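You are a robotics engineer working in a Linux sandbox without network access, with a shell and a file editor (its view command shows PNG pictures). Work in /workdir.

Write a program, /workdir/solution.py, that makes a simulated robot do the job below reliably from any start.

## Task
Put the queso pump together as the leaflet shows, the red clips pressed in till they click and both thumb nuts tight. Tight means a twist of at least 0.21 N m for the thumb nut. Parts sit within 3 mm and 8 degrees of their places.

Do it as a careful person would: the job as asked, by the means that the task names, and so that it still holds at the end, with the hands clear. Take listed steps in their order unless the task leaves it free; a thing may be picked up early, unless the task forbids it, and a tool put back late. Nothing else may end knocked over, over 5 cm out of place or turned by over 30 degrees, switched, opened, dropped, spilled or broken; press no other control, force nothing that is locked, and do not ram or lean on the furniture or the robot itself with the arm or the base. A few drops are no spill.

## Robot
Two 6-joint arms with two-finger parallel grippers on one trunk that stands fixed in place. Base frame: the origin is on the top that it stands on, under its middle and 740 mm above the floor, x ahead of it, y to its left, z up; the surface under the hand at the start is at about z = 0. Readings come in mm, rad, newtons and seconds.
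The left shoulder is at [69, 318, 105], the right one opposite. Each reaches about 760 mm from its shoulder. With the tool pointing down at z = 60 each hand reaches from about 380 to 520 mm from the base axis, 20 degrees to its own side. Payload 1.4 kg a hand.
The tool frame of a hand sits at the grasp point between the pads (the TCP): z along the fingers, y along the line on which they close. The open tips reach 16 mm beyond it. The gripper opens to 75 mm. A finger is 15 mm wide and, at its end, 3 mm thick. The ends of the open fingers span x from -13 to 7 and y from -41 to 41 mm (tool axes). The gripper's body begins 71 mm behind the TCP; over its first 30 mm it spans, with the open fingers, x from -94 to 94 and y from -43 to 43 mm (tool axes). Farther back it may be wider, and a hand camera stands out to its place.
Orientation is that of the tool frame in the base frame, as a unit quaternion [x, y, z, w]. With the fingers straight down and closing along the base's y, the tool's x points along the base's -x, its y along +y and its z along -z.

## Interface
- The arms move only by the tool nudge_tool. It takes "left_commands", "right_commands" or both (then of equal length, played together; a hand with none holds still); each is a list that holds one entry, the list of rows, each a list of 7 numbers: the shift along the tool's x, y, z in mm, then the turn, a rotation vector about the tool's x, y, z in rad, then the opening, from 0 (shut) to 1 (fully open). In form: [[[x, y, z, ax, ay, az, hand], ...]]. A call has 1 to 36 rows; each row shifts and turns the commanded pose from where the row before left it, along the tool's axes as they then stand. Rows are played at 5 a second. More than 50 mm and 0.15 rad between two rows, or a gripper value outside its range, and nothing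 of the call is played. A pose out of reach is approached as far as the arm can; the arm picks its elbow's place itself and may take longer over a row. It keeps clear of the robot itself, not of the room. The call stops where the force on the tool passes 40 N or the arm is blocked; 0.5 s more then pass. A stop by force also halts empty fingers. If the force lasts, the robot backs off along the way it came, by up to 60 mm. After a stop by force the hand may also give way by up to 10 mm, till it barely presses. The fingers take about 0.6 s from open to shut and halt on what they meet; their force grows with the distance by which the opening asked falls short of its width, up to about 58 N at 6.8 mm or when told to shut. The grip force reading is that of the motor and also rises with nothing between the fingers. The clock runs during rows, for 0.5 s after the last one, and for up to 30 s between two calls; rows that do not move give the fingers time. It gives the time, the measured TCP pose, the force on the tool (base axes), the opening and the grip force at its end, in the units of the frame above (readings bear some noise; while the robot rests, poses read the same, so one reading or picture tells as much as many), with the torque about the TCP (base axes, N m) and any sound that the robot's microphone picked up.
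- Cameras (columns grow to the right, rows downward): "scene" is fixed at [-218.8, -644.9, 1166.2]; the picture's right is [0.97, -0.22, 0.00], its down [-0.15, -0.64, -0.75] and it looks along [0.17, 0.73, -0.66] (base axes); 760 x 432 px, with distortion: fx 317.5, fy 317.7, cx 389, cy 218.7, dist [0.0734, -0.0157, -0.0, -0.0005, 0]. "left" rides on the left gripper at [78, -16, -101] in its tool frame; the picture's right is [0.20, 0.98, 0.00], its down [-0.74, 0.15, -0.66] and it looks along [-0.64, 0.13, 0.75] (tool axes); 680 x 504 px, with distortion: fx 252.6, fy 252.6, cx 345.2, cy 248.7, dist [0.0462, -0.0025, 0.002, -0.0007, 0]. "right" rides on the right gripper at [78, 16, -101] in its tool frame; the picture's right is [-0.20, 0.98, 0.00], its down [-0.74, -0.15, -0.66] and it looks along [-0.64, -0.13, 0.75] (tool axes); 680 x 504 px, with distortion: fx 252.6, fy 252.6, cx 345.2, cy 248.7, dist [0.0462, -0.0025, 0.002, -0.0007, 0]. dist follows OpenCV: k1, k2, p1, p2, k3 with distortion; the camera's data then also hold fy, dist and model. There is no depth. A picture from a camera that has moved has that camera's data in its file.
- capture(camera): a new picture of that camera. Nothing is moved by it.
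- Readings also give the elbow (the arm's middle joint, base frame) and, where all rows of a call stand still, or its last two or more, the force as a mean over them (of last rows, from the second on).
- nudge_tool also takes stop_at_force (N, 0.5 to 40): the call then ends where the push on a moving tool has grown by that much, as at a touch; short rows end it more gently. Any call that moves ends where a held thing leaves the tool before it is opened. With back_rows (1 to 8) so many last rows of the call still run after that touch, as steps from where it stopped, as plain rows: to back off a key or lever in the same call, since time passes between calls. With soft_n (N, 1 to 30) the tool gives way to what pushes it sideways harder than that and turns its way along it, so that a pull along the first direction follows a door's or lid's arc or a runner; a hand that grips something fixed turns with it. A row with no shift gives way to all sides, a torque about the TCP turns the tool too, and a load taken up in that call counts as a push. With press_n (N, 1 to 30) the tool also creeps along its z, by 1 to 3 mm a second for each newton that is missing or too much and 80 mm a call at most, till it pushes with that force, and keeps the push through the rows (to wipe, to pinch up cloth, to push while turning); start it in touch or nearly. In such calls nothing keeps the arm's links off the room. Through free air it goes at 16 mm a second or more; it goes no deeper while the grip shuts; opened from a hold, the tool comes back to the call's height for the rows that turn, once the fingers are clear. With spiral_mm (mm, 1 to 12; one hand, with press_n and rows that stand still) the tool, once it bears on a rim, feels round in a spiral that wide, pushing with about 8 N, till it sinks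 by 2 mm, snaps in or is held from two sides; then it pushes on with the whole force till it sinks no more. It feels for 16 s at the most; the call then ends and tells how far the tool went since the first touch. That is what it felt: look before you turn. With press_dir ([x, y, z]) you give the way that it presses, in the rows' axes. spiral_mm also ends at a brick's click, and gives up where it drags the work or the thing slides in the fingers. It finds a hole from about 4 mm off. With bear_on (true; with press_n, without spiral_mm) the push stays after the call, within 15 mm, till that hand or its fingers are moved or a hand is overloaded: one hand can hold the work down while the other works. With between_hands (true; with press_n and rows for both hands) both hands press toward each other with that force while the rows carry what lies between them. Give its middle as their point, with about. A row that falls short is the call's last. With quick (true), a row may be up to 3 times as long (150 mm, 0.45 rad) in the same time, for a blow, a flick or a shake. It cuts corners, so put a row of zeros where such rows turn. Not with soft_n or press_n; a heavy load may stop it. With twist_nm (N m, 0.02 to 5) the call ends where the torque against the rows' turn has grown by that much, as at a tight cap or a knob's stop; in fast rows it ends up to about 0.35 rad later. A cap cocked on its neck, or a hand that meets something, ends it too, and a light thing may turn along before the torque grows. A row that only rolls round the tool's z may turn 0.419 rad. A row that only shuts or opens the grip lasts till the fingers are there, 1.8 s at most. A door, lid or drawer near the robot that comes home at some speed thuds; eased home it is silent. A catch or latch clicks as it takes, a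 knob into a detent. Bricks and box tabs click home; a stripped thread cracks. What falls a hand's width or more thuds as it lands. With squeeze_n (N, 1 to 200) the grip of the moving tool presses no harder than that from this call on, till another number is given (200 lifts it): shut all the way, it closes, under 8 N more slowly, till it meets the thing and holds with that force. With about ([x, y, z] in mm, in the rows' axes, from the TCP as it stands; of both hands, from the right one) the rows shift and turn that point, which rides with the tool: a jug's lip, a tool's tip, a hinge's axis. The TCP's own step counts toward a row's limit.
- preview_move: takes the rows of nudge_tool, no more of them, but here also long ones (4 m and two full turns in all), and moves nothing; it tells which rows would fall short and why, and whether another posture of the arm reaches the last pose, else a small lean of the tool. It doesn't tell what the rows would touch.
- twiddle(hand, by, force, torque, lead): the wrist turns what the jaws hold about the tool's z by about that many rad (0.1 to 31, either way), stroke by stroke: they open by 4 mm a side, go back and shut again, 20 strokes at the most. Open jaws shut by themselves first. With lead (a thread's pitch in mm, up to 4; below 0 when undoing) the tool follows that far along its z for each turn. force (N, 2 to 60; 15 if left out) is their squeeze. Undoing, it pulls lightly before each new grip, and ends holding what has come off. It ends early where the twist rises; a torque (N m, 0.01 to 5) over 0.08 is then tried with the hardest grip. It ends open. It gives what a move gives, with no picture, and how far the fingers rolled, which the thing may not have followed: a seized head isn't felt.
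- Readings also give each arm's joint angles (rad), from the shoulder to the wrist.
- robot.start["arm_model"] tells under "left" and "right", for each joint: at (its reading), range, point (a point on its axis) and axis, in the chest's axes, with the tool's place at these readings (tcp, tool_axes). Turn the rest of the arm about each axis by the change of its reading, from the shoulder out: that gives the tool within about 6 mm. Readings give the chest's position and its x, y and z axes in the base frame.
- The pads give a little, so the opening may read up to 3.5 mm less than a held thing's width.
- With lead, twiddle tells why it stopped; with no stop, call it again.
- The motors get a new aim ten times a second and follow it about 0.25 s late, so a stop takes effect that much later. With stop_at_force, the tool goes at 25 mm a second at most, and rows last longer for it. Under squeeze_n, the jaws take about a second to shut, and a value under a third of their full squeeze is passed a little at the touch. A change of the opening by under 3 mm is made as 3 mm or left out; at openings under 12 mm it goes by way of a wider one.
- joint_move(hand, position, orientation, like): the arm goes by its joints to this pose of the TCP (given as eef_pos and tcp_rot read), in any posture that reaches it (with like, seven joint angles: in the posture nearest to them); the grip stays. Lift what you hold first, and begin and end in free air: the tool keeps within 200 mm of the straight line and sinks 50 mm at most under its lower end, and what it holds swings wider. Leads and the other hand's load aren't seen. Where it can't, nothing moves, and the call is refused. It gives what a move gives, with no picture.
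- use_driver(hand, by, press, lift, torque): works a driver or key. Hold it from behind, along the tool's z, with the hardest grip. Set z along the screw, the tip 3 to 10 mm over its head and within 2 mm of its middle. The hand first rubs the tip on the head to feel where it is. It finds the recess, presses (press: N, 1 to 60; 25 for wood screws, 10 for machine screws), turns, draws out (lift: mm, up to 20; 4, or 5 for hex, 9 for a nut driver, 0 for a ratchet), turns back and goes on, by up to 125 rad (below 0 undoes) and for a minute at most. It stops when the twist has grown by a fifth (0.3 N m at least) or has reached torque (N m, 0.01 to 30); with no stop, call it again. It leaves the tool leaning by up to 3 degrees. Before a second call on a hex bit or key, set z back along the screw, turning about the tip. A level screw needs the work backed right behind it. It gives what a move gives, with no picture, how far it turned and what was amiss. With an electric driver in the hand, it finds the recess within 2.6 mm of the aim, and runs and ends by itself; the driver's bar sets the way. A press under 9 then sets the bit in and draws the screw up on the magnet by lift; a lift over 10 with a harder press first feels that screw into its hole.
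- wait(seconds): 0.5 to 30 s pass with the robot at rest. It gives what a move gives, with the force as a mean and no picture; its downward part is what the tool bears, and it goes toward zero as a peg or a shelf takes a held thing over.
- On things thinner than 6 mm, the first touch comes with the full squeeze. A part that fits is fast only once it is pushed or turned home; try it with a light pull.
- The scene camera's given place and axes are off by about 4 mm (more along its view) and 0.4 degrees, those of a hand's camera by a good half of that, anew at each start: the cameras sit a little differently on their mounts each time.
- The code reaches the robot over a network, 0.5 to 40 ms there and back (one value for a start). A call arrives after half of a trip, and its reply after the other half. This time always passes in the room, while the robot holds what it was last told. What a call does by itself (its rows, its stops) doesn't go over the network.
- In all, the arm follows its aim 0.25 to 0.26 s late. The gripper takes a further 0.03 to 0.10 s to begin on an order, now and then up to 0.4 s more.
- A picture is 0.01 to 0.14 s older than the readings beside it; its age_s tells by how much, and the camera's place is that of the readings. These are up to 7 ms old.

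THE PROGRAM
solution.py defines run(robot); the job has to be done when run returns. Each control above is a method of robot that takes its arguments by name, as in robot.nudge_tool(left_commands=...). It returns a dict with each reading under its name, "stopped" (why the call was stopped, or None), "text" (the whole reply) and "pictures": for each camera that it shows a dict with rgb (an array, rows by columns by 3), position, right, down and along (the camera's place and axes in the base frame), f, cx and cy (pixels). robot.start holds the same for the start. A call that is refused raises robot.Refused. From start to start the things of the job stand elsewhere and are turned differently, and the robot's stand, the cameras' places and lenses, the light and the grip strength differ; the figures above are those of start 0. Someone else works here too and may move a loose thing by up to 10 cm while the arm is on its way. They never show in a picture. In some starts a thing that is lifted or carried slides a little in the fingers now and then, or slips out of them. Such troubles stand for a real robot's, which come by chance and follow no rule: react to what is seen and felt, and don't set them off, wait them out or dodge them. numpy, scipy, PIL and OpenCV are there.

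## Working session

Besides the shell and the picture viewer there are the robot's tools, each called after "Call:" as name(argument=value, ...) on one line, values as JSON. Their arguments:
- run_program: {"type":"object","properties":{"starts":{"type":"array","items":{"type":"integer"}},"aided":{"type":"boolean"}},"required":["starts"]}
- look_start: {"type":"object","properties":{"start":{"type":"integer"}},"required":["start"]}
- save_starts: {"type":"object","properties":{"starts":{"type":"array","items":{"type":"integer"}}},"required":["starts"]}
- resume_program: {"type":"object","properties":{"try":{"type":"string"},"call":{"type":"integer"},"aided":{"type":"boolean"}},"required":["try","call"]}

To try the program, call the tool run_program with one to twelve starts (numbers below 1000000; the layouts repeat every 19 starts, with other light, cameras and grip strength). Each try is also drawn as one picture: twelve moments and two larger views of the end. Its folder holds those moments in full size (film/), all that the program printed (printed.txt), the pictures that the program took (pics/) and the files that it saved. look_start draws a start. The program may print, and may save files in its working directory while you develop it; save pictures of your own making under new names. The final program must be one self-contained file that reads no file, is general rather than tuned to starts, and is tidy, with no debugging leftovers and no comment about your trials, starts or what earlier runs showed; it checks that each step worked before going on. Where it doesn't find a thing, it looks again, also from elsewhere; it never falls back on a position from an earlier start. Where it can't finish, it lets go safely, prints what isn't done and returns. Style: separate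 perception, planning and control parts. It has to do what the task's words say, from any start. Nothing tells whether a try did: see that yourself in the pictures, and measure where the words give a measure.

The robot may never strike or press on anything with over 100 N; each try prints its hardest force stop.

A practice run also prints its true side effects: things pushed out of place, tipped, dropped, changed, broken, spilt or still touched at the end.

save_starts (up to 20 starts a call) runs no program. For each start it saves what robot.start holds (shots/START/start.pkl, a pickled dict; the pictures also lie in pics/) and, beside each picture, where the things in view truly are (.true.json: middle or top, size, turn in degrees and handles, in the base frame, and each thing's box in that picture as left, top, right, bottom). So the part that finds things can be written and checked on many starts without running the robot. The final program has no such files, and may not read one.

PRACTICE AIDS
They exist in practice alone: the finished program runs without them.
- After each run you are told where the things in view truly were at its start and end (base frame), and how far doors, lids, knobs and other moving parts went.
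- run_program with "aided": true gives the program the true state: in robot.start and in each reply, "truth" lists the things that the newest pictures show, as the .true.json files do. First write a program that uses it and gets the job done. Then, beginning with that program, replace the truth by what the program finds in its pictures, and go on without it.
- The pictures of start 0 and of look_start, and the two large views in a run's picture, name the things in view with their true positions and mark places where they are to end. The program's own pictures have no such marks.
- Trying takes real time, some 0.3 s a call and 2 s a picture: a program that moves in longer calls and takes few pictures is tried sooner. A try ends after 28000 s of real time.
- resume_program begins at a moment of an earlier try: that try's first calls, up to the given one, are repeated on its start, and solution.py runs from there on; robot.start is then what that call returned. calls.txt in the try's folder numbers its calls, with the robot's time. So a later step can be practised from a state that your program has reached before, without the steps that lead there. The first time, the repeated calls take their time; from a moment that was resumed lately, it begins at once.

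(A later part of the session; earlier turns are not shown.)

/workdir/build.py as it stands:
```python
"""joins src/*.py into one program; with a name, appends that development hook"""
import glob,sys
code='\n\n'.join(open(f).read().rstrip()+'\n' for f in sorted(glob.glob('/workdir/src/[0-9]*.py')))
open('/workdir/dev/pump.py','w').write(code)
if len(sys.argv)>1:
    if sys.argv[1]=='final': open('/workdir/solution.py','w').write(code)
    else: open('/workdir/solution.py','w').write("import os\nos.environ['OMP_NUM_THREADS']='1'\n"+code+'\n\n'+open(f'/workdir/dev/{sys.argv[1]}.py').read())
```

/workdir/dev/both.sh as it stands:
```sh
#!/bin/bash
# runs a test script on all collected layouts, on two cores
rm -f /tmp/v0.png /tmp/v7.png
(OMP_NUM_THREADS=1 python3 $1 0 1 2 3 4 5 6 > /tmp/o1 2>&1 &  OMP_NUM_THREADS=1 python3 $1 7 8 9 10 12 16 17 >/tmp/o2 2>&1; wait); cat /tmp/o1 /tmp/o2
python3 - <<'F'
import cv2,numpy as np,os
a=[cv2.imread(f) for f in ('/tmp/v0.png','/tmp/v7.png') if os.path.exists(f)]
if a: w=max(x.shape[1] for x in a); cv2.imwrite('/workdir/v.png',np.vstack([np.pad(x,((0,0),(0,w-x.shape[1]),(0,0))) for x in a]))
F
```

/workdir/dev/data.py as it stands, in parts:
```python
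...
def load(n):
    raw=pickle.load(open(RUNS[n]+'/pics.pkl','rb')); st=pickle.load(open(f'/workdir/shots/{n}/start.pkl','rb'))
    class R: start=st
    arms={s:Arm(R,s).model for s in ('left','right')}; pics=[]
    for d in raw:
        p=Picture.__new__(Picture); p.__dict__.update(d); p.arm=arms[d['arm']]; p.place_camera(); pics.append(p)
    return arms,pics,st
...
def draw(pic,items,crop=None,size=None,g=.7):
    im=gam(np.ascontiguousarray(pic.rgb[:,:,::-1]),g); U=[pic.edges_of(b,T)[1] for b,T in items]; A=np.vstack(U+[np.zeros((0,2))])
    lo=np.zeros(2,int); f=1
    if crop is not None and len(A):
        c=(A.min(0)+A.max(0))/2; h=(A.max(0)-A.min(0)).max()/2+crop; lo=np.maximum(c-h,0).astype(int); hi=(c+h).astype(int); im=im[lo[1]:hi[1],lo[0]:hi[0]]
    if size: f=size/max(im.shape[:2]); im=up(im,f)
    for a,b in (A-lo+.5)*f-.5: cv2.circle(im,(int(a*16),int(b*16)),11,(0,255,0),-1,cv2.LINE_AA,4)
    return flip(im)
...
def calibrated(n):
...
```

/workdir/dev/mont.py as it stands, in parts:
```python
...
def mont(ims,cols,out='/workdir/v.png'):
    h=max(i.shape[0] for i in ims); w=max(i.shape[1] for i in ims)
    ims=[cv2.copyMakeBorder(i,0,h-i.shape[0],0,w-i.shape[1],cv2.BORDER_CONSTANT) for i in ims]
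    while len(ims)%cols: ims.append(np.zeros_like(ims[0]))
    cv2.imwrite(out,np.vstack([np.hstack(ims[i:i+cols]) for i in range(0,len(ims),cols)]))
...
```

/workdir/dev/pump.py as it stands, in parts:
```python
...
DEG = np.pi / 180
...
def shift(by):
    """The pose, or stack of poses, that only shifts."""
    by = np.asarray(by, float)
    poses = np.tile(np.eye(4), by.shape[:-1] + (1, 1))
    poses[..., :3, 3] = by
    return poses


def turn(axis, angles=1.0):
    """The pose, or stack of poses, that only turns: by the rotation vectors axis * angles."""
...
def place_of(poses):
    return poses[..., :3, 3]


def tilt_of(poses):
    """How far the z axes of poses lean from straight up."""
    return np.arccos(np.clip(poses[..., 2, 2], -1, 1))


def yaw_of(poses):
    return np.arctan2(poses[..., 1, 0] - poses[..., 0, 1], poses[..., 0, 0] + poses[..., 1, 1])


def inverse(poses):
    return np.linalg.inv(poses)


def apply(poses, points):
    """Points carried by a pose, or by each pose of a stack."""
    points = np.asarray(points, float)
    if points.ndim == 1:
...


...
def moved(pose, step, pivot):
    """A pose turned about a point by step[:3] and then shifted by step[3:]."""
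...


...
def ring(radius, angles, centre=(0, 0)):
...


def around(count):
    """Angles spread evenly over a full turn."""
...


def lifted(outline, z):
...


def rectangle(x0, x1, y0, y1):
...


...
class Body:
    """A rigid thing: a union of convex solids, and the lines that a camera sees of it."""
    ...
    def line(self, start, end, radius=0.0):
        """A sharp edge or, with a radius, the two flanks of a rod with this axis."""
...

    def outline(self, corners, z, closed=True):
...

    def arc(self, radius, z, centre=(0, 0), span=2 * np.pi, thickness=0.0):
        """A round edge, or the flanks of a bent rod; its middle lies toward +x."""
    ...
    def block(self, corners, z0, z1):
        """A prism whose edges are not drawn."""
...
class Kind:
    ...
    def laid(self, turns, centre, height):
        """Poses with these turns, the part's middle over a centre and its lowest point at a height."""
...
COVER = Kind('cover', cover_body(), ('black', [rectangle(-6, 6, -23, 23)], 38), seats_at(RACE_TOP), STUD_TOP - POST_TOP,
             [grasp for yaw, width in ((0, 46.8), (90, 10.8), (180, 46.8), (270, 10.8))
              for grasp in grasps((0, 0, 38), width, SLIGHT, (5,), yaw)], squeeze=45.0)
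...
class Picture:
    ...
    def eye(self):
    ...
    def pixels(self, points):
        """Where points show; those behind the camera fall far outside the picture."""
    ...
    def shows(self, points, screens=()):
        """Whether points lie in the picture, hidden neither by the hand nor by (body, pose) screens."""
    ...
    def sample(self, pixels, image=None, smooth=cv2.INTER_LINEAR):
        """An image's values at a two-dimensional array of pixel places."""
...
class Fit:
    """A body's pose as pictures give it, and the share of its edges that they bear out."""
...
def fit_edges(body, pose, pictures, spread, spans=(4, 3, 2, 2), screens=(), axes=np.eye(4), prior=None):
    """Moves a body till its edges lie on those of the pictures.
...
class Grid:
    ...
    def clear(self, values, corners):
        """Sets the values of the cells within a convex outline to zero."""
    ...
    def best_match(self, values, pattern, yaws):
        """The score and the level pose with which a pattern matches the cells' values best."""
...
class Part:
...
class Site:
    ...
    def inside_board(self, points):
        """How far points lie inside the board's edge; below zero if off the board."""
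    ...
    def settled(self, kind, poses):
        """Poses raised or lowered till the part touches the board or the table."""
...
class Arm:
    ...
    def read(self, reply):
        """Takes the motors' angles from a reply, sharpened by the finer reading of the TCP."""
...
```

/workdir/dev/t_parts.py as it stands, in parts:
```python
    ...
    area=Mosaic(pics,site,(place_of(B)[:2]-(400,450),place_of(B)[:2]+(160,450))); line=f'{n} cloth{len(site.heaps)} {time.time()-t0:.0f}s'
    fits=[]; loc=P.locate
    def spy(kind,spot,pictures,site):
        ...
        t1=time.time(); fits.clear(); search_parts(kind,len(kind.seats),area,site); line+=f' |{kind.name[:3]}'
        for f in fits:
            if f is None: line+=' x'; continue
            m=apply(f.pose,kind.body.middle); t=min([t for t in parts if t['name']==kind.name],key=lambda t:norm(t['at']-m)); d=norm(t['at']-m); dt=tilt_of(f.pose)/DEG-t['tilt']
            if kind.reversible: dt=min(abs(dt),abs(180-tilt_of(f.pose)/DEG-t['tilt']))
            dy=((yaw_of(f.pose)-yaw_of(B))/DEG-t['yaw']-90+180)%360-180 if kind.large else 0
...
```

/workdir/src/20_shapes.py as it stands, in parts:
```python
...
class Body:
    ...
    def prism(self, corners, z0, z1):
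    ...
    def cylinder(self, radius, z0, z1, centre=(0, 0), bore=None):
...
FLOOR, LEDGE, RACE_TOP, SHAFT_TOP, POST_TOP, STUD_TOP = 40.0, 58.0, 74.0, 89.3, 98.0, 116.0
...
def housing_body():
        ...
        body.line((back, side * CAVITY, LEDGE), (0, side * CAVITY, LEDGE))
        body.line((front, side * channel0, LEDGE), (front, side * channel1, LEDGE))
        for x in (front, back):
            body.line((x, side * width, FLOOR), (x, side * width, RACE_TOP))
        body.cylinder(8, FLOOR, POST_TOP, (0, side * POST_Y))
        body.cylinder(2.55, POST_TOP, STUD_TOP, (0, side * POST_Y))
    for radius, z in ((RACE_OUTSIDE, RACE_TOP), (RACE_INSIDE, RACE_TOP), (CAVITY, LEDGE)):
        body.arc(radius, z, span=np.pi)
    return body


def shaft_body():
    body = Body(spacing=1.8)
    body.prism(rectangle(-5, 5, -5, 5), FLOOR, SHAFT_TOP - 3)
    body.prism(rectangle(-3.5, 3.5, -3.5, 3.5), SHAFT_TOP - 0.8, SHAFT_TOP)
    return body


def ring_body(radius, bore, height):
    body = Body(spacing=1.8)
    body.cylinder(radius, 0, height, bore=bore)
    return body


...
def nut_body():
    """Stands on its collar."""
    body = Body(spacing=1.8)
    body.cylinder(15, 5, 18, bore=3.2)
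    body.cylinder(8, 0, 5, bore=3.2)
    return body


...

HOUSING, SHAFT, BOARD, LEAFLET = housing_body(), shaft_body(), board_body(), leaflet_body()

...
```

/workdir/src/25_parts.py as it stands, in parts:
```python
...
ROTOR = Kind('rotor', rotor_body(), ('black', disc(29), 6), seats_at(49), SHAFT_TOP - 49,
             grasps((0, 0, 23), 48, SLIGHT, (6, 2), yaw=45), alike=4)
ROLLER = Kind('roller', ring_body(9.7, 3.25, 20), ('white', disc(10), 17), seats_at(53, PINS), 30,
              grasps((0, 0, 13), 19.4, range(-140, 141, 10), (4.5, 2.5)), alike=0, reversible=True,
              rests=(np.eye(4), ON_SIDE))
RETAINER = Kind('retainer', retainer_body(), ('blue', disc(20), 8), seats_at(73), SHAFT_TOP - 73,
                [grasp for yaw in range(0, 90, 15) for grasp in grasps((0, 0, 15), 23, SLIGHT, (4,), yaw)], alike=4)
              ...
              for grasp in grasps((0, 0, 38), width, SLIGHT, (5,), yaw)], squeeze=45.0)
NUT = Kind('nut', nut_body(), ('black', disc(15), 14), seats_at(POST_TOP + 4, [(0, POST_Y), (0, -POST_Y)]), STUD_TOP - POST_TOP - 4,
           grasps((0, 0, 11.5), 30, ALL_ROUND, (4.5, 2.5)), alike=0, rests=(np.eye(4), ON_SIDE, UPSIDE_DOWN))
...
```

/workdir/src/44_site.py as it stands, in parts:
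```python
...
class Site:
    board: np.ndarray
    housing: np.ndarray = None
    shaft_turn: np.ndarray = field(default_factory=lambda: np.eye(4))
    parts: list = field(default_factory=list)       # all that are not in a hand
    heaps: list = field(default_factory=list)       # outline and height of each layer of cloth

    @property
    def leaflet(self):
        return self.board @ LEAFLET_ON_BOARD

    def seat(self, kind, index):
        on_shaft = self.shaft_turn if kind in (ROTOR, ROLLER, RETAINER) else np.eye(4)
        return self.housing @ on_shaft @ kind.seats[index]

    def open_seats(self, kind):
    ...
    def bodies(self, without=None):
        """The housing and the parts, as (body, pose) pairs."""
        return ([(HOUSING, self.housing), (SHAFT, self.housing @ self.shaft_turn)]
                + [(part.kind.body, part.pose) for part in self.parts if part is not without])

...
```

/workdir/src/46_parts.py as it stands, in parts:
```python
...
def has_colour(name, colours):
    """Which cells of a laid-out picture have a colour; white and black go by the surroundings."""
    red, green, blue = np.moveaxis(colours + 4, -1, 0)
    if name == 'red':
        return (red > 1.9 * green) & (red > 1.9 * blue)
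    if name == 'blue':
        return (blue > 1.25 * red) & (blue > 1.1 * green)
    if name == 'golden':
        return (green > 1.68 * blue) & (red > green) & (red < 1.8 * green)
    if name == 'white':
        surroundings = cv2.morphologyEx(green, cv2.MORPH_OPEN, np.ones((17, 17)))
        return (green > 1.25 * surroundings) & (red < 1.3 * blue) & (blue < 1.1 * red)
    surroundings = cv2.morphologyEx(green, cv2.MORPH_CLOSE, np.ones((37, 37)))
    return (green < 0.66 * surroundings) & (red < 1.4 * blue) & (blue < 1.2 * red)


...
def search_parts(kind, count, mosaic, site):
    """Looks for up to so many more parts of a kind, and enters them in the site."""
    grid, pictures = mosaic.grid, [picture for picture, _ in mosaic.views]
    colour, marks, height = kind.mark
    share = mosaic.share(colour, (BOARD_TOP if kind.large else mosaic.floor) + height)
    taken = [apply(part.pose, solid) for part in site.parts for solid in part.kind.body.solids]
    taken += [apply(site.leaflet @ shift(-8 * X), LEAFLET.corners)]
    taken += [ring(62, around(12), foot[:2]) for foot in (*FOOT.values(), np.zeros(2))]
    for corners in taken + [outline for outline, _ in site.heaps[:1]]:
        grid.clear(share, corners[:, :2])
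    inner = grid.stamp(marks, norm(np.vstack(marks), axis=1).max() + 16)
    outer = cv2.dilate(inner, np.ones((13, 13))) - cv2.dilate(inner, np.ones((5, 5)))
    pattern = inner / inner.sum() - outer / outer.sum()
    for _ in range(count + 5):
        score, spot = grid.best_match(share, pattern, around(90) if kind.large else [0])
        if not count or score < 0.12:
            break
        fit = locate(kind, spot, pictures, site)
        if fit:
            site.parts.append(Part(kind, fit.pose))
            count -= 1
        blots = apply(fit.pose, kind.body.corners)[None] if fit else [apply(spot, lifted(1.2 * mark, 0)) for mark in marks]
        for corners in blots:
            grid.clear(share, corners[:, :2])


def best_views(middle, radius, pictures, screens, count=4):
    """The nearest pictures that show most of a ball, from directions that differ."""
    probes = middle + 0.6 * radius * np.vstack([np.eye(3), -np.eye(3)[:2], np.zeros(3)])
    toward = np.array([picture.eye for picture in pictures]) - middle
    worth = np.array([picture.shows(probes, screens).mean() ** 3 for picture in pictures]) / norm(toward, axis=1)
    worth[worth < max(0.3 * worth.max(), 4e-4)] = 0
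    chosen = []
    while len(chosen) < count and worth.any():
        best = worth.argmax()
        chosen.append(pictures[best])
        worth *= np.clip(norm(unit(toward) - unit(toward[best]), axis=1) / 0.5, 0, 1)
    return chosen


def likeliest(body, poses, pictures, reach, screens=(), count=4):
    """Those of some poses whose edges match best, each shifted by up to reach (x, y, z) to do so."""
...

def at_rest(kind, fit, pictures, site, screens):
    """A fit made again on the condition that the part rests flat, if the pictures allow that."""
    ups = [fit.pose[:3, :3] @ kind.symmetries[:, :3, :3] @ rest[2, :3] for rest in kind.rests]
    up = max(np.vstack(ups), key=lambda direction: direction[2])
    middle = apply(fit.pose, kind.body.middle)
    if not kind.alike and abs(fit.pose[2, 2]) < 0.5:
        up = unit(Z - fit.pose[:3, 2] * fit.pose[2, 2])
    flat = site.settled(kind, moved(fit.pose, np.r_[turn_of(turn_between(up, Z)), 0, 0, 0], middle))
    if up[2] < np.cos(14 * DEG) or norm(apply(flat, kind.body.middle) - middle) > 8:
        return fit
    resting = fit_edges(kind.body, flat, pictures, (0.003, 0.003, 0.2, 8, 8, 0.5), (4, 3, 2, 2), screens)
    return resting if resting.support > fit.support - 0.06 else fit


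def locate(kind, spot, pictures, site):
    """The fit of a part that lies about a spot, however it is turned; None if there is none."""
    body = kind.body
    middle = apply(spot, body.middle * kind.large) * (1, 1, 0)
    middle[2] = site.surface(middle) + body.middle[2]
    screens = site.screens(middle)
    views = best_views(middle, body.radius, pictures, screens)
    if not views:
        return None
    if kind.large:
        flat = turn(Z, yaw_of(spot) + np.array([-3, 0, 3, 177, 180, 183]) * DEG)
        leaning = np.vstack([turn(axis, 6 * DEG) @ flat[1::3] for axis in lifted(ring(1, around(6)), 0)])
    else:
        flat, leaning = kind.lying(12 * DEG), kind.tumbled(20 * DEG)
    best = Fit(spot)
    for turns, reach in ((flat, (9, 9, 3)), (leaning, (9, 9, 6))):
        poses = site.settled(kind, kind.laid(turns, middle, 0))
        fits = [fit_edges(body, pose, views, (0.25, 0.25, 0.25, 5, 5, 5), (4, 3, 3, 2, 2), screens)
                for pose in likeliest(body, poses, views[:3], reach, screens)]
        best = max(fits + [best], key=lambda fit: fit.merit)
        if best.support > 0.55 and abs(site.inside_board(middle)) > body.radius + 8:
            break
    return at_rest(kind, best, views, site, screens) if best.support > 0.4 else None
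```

View /workdir/v.png

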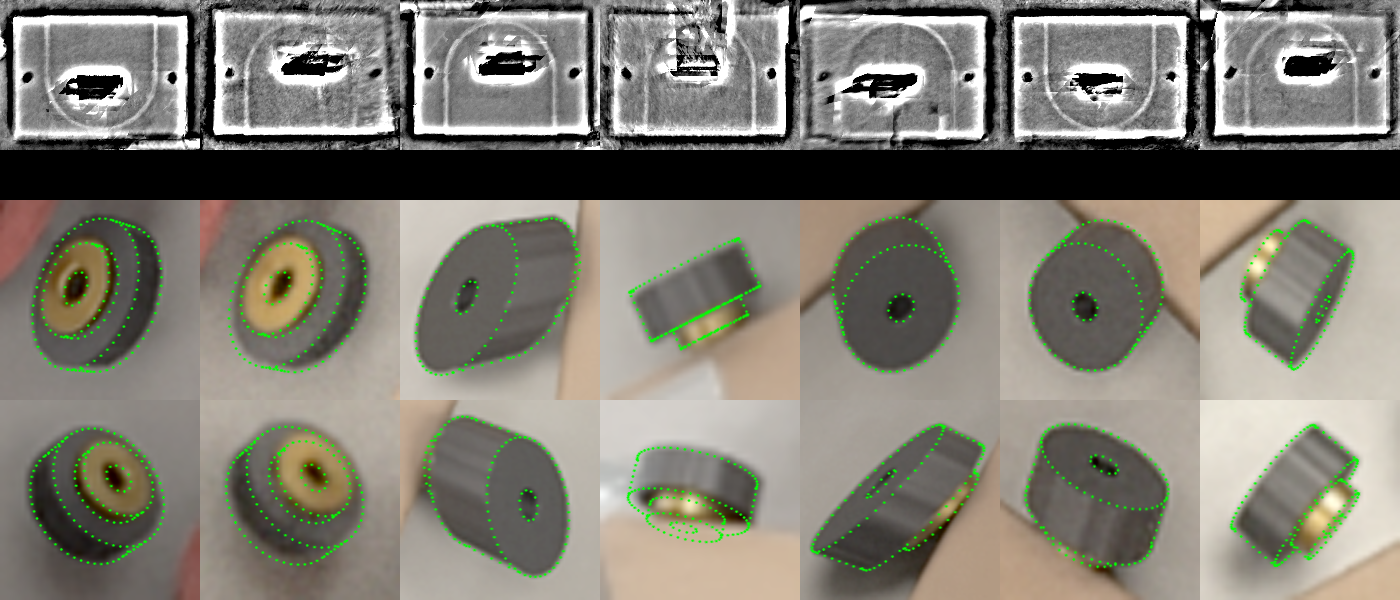

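```bash
cd /workdir && python3 - <<'E'
s=open('/workdir/src/20_shapes.py').read()
s=s.replace("body.cylinder(15, 5, 18, bore=3.2)","body.cylinder(14.7, 5, 18, bore=3.0)").replace("body.cylinder(8, 0, 5, bore=3.2)","body.cylinder(9, 0, 5, bore=3.0)")
open('/workdir/src/20_shapes.py','w').write(s)
s=open('/workdir/src/46_parts.py').read()
a=s.index('    for _ in range(count + 5):'); b=s.index('def best_views')
s=s[:a]+'''    fits = []
    for _ in range(count + 5):
        score, spot = grid.best_match(share, pattern, around(90) if kind.large else [0])
        if score < 0.12 or sum(fit.support > 0.66 for fit in fits) == count:
            break
        fit = locate(kind, spot, pictures, site)
        known = [part.middle for part in site.parts] + [apply(other.pose, kind.body.middle) for other in fits]
        if fit and all(norm(middle - apply(fit.pose, kind.body.middle)) > 12 for middle in known):
            fits.append(fit)
            grid.clear(share, apply(fit.pose, kind.body.corners)[:, :2])
        for mark in marks:
            grid.clear(share, apply(spot, lifted(mark, 0))[:, :2])
    site.parts += [Part(kind, fit.pose) for fit in sorted(fits, key=lambda fit: -fit.support)[:count]]


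'''+s[b:]
a=s.index('    best = Fit(spot)')
s=s[:a]+'''    best = Fit(spot)
    for turns, reach in ((flat, (9, 9, 3)), (leaning, (9, 9, 6))):
        best = best_fit(body, site.settled(kind, kind.laid(turns, middle, 0)), views, reach, screens, best)
        if best.support > 0.6 and abs(site.inside_board(middle)) > body.radius + 8:
            break
    else:
        nudged = [moved(best.pose, np.r_[axis, 0, 0, 0], apply(best.pose, body.middle))
                  for axis in np.vstack([np.eye(3), -np.eye(3)]) * 2.5 / body.radius]
        best = best_fit(body, np.array(nudged), views, (3, 3, 3), screens, best)
    if best.support < 0.55:
        return None
    best = at_rest(kind, best, views, site, screens)
    if kind is COVER:
        best.pose = max(best.pose, best.pose @ turn(Z, np.pi), key=lambda pose: skirt_shine(pose, pictures, screens))
    return best


def best_fit(body, poses, views, reach, screens, rival):
    fits = [fit_edges(body, pose, views, (0.25, 0.25, 0.25, 5, 5, 5), (4, 3, 3, 2, 2), screens)
            for pose in likeliest(body, poses, views[:3], reach, screens)]
    return max(fits + [rival], key=lambda fit: fit.merit)


def skirt_shine(pose, pictures, screens):
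    """How much lighter the cover's plate is where its skirt would show through."""
    def skirt(radius):
        half = np.vstack([ring(radius, np.linspace(25, 60, 20) * DEG), np.c_[np.linspace(-50, -25, 20), np.full(20, radius)]])
        return apply(pose, lifted(np.vstack([half, half * (1, -1)]), 24))
    lines = np.array([skirt(radius) for radius in (47, 51, 53, 57)])
    shine = []
    for picture in best_views(apply(pose, 24 * Z), 60, pictures, screens, 6):
        inner, first, second, outer = np.log(picture.sample(picture.pixels(lines))[..., 2] + 5)
        shine.extend(np.clip(first + second - inner - outer, -0.05, 0.05)[picture.shows(lines[1], screens)])
    return np.mean(shine + [0])


def fit_shaft(pictures, site):
    """How the square shaft is turned in the housing."""
    screens = [(HOUSING, site.housing)]
    views = best_views(apply(site.housing, SHAFT_TOP * Z), 10, pictures, screens, 6)
    starts = likeliest(SHAFT, site.housing @ turn(Z, np.arange(-45, 45, 7.5) * DEG), views, (0, 0, 0), screens, 2)
    fits = [fit_edges(SHAFT, start, views, (0.002, 0.002, 0.2, 0.3, 0.3, 0.3), (3, 2, 2), screens) for start in starts]
    return turn(Z, yaw_of(inverse(site.housing) @ max(fits, key=lambda fit: fit.merit).pose))
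'''
s=s.replace("taken += [ring(62,","taken += [ring(68,")
open('/workdir/src/46_parts.py','w').write(s)
s=open('/workdir/dev/t_parts.py').read()
s=s.replace("        for f in fits:\n            if f is None: line+=' x'; continue\n","        for f in fits:\n            if f is None: line+=' x'; continue\n            if not any(q.pose is f.pose for q in site.parts): line+=f' ({f.support:.2f})'; continue\n")
s=s.replace("    fits=[];","    site.shaft_turn=fit_shaft(pics,site); line+=' shaft %.1f'%(yaw_of(site.shaft_turn)/DEG); ims+=[draw(p,[(SHAFT,H@site.shaft_turn)],5,150) for p in best_views(apply(H,85*Z),10,pics,[(HOUSING,H)],1)]\n    fits=[];")
open('/workdir/dev/t_parts.py','w').write(s)
E
python3 build.py; cd dev; ./both.sh t_parts.py | sed 's/ 0\.[789][0-9]\b/+/g'
```

```text
0 cloth4 2s shaft 0.1 |tub+ |cov+ |ret+ |rot+ |bus+ |cli++ |nut+ 0.55[d7 t-157 y0] x x x x x |rol++++[d8 t1 y0] 21s
1 cloth3 3s shaft 0.3 |tub+ |cov+ |ret+ |rot 0.69 |bus+ |cli++ |nut++ |rol++++ 17s
2 cloth5 1s shaft 0.0 |tub+ |cov+ |ret 0.58[d1 t10 y0] x |rot 0.69 |bus+ |cli+ x x x+ |nut+ x x x x x x MISSING |rol x++++ 32s
3 cloth5 2s shaft 0.4 |tub+ |cov+ |ret+ |rot+ |bus+ |cli++ |nut++ |rol+++ (0.62) x x (0.57) x 0.69[d234 t45 y0] 21s
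4 cloth1 1s shaft 0.4 |tub+ |cov+ |ret+ |rot 0.69 |bus+ |cli++ |nut++ |rol++ (0.66)+ x x+[d291 t37 y0] 15s
5 cloth6 3s shaft 0.5 |tub+ |cov+ |ret+ |rot 0.68 |bus+ |cli++ |nut++ |rol++++ 17s
6 cloth4 1s shaft -0.2 |tub+ |cov+ |ret+ |rot 0.65 x x x |bus+ |cli++ |nut++ |rol++++ 16s
7 cloth3 3s shaft -0.6 |tub+ |cov+ |ret+ |rot 0.65 x x x x |bus+ |cli++ |nut++ |rol+++ x+ 28s
8 cloth2 2s shaft -0.4 |tub+ |cov+ |ret+ |rot+ |bus+ |cli+ x x+ |nut++ |rol++++[d8 t1 y0] 22s
9 cloth5 2s shaft -0.3 |tub 0.69 |cov+[d2 t0 y-180] |ret+ |rot 0.64 x x x x x |bus+ |cli++ |nut++ |rol++++ 20s
10 cloth3 2s shaft -0.1 |tub+ |cov+ |ret+ |rot+ |bus+ |cli++ |nut++ |rol++++ 15s
12 cloth5 3s shaft 0.7 |tub+ |cov+ |ret+ |rot 0.63 x x x x x |bus+ |cli++ |nut++ |rol++++ 20s
16 cloth7 3s shaft -0.3 |tub+ |cov+ |ret+ |rot+ |bus+ |cli++ |nut+ x x+ |rol++ x+ x+ 19s
17 cloth5 2s shaft 0.8 |tub 0.59 |cov 0.68 |ret+ |rot 0.65 x x x x x |bus+ |cli++ |nut++ |rol+++ 0.64 x x (0.62) x x 29s
```

View /workdir/v.png

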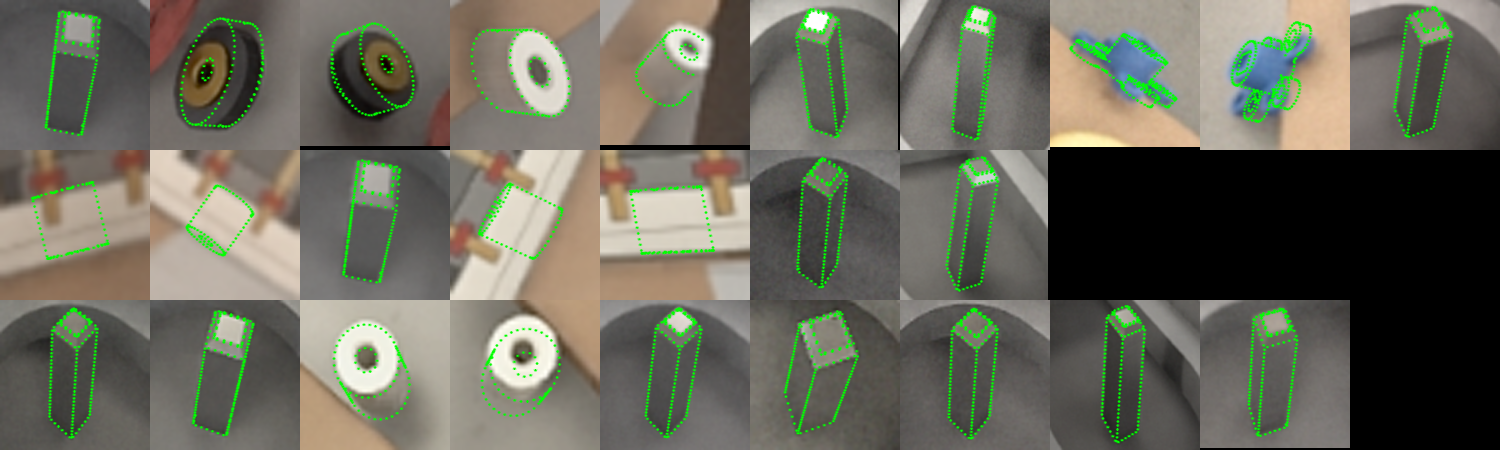

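```bash
cd /workdir && python3 - <<'E'
s=open('/workdir/src/46_parts.py').read()
s=s[:s.index('\n\ndef fit_shaft')]
s=s.replace('''        shine.extend(np.clip(first + second - inner - outer, -0.05, 0.05)[picture.shows(lines[1], screens)])
    return np.mean(shine + [0])''','''        shine += np.clip(first + second - inner - outer, -0.05, 0.05)[picture.shows(lines[1], screens)].sum() ** 2
    return shine''').replace("    shine = []\n","    shine = 0.0\n").replace("How much lighter the cover's plate is where its skirt would show through.","How clearly a line shows on the cover's plate where its skirt would lie behind it.")
s=s.replace('''    return (green < 0.66 * surroundings) & (red < 1.4 * blue) & (blue < 1.2 * red)''','''    black = (green < 0.66 * surroundings) & (red < 1.4 * blue) & (blue < 1.2 * red)
    return black if name == 'black' else black | has_colour('golden', colours)''')
s=s.replace("shift(-8 * X)","shift(-18 * X)").replace("for corners in taken + [outline for outline, _ in site.heaps[:1]]:","for corners in taken + [outline for outline, _ in site.heaps[:1] if colour == 'red']:")
s=s.replace("fit.support > 0.66 for","fit.support > 0.6 for")
s=s.replace('''    if best.support < 0.55:
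        return None
    best = at_rest(kind, best, views, site, screens)
''','''    resting = at_rest(kind, best, views, screens, site)
    propped = abs(site.inside_board(middle)) < body.radius + 8
    if best.support < (0.55 if resting or propped else 0.72):
        return None
    best = resting or best
''')
s=s.replace("def at_rest(kind, fit, pictures, site, screens):","def at_rest(kind, fit, pictures, screens, site):").replace("if the pictures allow that.","or None if it doesn't.").replace("rests flat, or","rests flat;").replace("rests flat; None if","rests flat; None if")
s=s.replace("> 8:\n        return fit\n","> 8:\n        return None\n").replace("fit.support - 0.06 else fit","fit.support - 0.06 else None")
open('/workdir/src/46_parts.py','w').write(s)
s=open('/workdir/src/25_parts.py').read()
s=s.replace("nut_body(), ('black',","nut_body(), ('black or golden',")
open('/workdir/src/25_parts.py','w').write(s)
s=open('/workdir/src/20_shapes.py').read()
a=s.index("    return body\n\n\ndef shaft_body"); b=s.index("def ring_body")
s=s[:a]+'''    body.prism(rectangle(-5, 5, -5, 5), FLOOR, SHAFT_TOP - 3)
    body.prism(rectangle(-3.5, 3.5, -3.5, 3.5), SHAFT_TOP - 0.8, SHAFT_TOP)
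    return body


'''+s[b:]
s=s.replace("HOUSING, SHAFT, BOARD, LEAFLET = housing_body(), shaft_body(), board","HOUSING, BOARD, LEAFLET = housing_body(), board")
open('/workdir/src/20_shapes.py','w').write(s)
s=open('/workdir/src/44_site.py').read()
s=s.replace("    shaft_turn: np.ndarray = field(default_factory=lambda: np.eye(4))\n","")
s=s.replace('''        on_shaft = self.shaft_turn if kind in (ROTOR, ROLLER, RETAINER) else np.eye(4)
        return self.housing @ on_shaft @ kind.seats[index]
''','''        """Where a part is to go; the rotor's pins lie as the play on its shaft has left them."""
        for part in self.parts:
            if kind is ROLLER and part.kind is ROTOR and part.seat is not None:
                return part.pose @ inverse(ROTOR.seats[0]) @ kind.seats[index]
        return self.housing @ kind.seats[index]
''')
s=s.replace('''        return ([(HOUSING, self.housing), (SHAFT, self.housing @ self.shaft_turn)]
                + [(part.kind.body, part.pose) for part in self.parts if part is not without])''','''        return [(HOUSING, self.housing)] + [(part.kind.body, part.pose) for part in self.parts if part is not without]''')
open('/workdir/src/44_site.py','w').write(s)
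s=open('/workdir/dev/t_parts.py').read()
a=s.index("    site.shaft_turn"); b=s.index("    fits=[];")
open('/workdir/dev/t_parts.py','w').write(s[:a]+s[b:])
E
grep -n "rests flat" src/46_parts.py; python3 build.py; cd dev; ./both.sh t_parts.py | sed 's/ 0\.[789][0-9]\b/+/g'
```

```text
117:    """A fit made again on the condition that the part rests flat; None if it doesn't."""
0 cloth4 1s |tub+ |cov+ |ret+ |rot+ |bus+ |cli++ |nut++ |rol++++[d8 t1 y0] 15s
1 cloth3 3s |tub+ |cov+ |ret+ |rot 0.69 |bus+ |cli++ |nut++ |rol++++ 16s
2 cloth5 1s |tub+ |cov+ |ret 0.58[d1 t10 y0] x |rot 0.69 |bus+ |cli+ x x x+ |nut++ |rol x++++ 27s
3 cloth5 1s |tub+ |cov+ |ret+ |rot+ |bus+ |cli++ |nut++ |rol+++ 0.62 18s
4 cloth1 1s |tub+ |cov+ |ret+ |rot 0.69 |bus+ |cli++ |nut++ |rol++ 0.66+ 14s
5 cloth6 3s |tub+ |cov+ |ret+ |rot x x x x x x MISSING |bus+ |cli++ |nut++ |rol++++ 26s
6 cloth4 1s |tub+ |cov+ |ret+ |rot 0.65 |bus+ |cli++ |nut++ |rol++++ 11s
7 cloth3 3s |tub+ |cov+ |ret+ |rot 0.65 |bus+ |cli++ |nut++ |rol+++ x+ 19s
8 cloth2 1s |tub+ |cov+ |ret+ |rot+ |bus+ |cli+ x x+ |nut++ |rol++++[d8 t1 y0] 21s
9 cloth5 1s |tub 0.69 |cov+ |ret+ |rot 0.64 |bus+ |cli++ |nut++ |rol++++ 10s
10 cloth3 1s |tub+ |cov+ |ret+ |rot+ |bus+ |cli++ |nut++ |rol++++ 14s
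12 cloth5 3s |tub+ |cov+ |ret+ |rot 0.64 |bus+ |cli++ |nut++ |rol++++ 12s
16 cloth7 3s |tub+ |cov+ |ret+ |rot+ |bus+ |cli++ |nut++ |rol++ x++ 16s
17 cloth5 2s |tub 0.59 |cov 0.68 |ret+ |rot 0.65 |bus+ |cli++ |nut++ |rol+++ 0.64 16s
```

```bash
cd /workdir && cat > /tmp/a.py <<'E'
import sys; sys.path.insert(0,'/workdir/dev')
from data import *
which=sys.argv[1]; sets=[]
for n in (0,1,3,4,6,7,9,10,12):
    arms,pics,H,B,L,parts=calibrated(n); found=pickle.load(open(f'/tmp/parts{n}.pkl','rb'))
    T=[p for k,p in found if k==which][0]
    if tilt_of(T)<.03: sets.append((T,best_views(place_of(T),25,pics,[(HOUSING,H)],3),H))
def rotor(R,t,hr,ht,sq,pr,ph,po,tr):
    b=Body(spacing=2.2); b.cylinder(R,0,t); b.cylinder(hr,t,ht); b.outline(rectangle(-sq,sq,-sq,sq),ht)
    for pin in rectangle(-po,po,-po,po):
        b.block(ring(pr,around(8),pin),t,ph-2); b.line((*pin,t),(*pin,ph-3),pr); b.arc(tr,ph,pin)
    return b
def retainer(hr,h,sq,er,t,bore,po,w):
    b=Body(spacing=2.0); b.cylinder(hr,0,h); b.outline(rectangle(-sq,sq,-sq,sq),h)
    for pin in rectangle(-po,po,-po,po):
        b.cylinder(er,0,t,pin,bore=bore); b.prism(apply(turn(Z,np.arctan2(pin[1],pin[0])),lifted(rectangle(9,17,-w,w),0))[:,:2],0,t)
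    return b
f,x={'rotor':(rotor,[29,4,10.3,16,5.6,2.75,33.7,15,1.6]),'retainer':(retainer,[11.5,20,5.3,7.5,5.6,3.4,15,4.2])}[which]
def score(x):
    b=f(*x); return np.mean([fit_edges(b,T,v,(.003,.003,.1,3,3,.7),(3,2,2),[(HOUSING,H)]).support for T,v,H in sets])
best=score(x); print(which,round(best,3))
for step in (.5,.5,.25):
    for i in range(len(x)):
        for d in (step,-step):
            y=list(x); y[i]+=d; s=score(y)
            if s>best+.001: best,x=s,y; break
print(which,round(best,3),x)
b=f(*x); mont([draw(v[0],[(b,fit_edges(b,T,v,(.003,.003,.1,3,3,.7),(3,2,2)).pose)],5,300,.5) for T,v,H in sets[:5]],5,f'/tmp/v{0 if which=="rotor" else 7}.png')
E
export OMP_NUM_THREADS=1; python3 /tmp/a.py rotor & python3 /tmp/a.py retainer; wait; python3 -c "
import cv2,numpy as np;cv2.imwrite('/workdir/v.png',np.vstack([cv2.resize(cv2.imread(f'/tmp/v{i}.png'),(1500,300)) for i in (0,7)]))"
```

```text
retainer 0.82
retainer 0.825 [11.5, 20, 5.3, 7.25, 5.6, 3.4, 15, 4.2]
rotor 0.679
rotor 0.731 [29.0, 5.25, 10.3, 16, 4.35, 3.0, 33.7, 15, 1.6]
```

View /workdir/v.png

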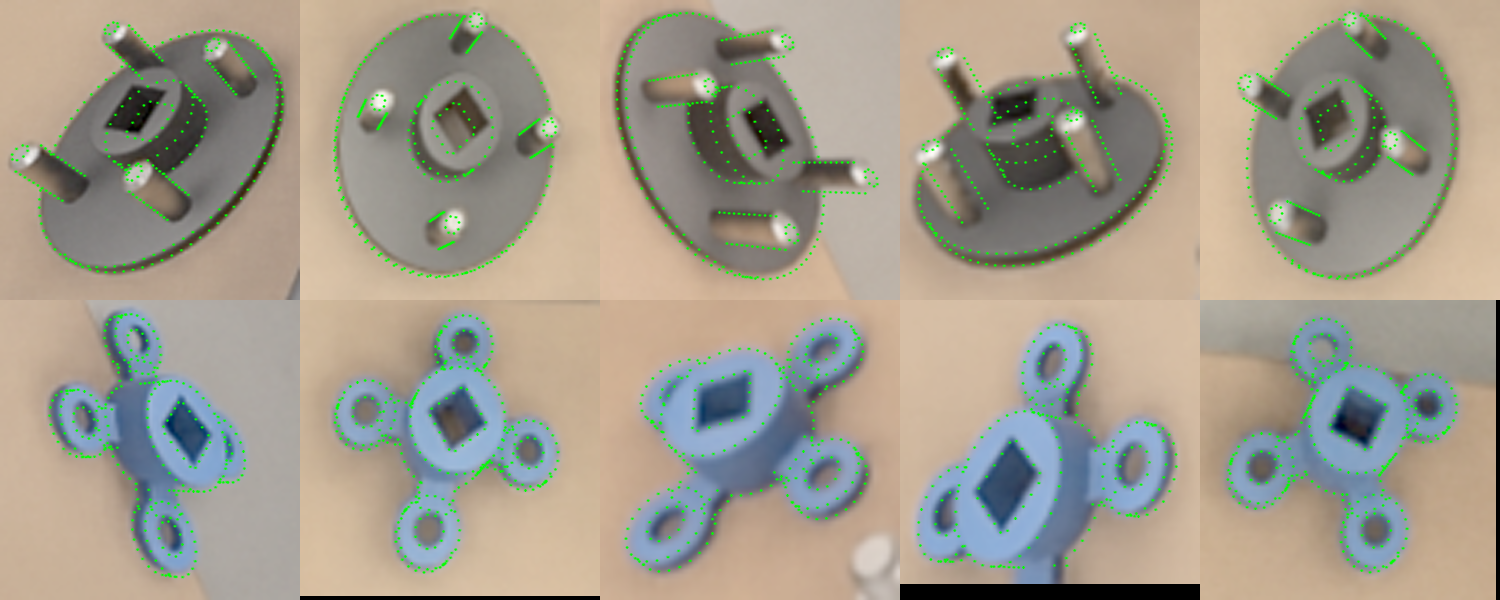

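```bash
cd /workdir && sed -i 's/\[29,4,10.3,16,5.6,2.75,33.7,15,1.6\]/[29,4,10.3,float(sys.argv[2]),5.3,3,33.7,15,1.6]/; /^b=f(\*x); mont/d' /tmp/a.py; export OMP_NUM_THREADS=1; python3 /tmp/a.py rotor 24 & python3 /tmp/a.py rotor 22; wait
```

```text
rotor 0.794
rotor 0.842 [29, 5.0, 10.3, 25.0, 5.3, 3, 33.45, 15, 1.6]
rotor 0.71
rotor 0.782 [29, 4.5, 10.05, 23.25, 4.8, 3, 33.2, 14.75, 1.6]
```

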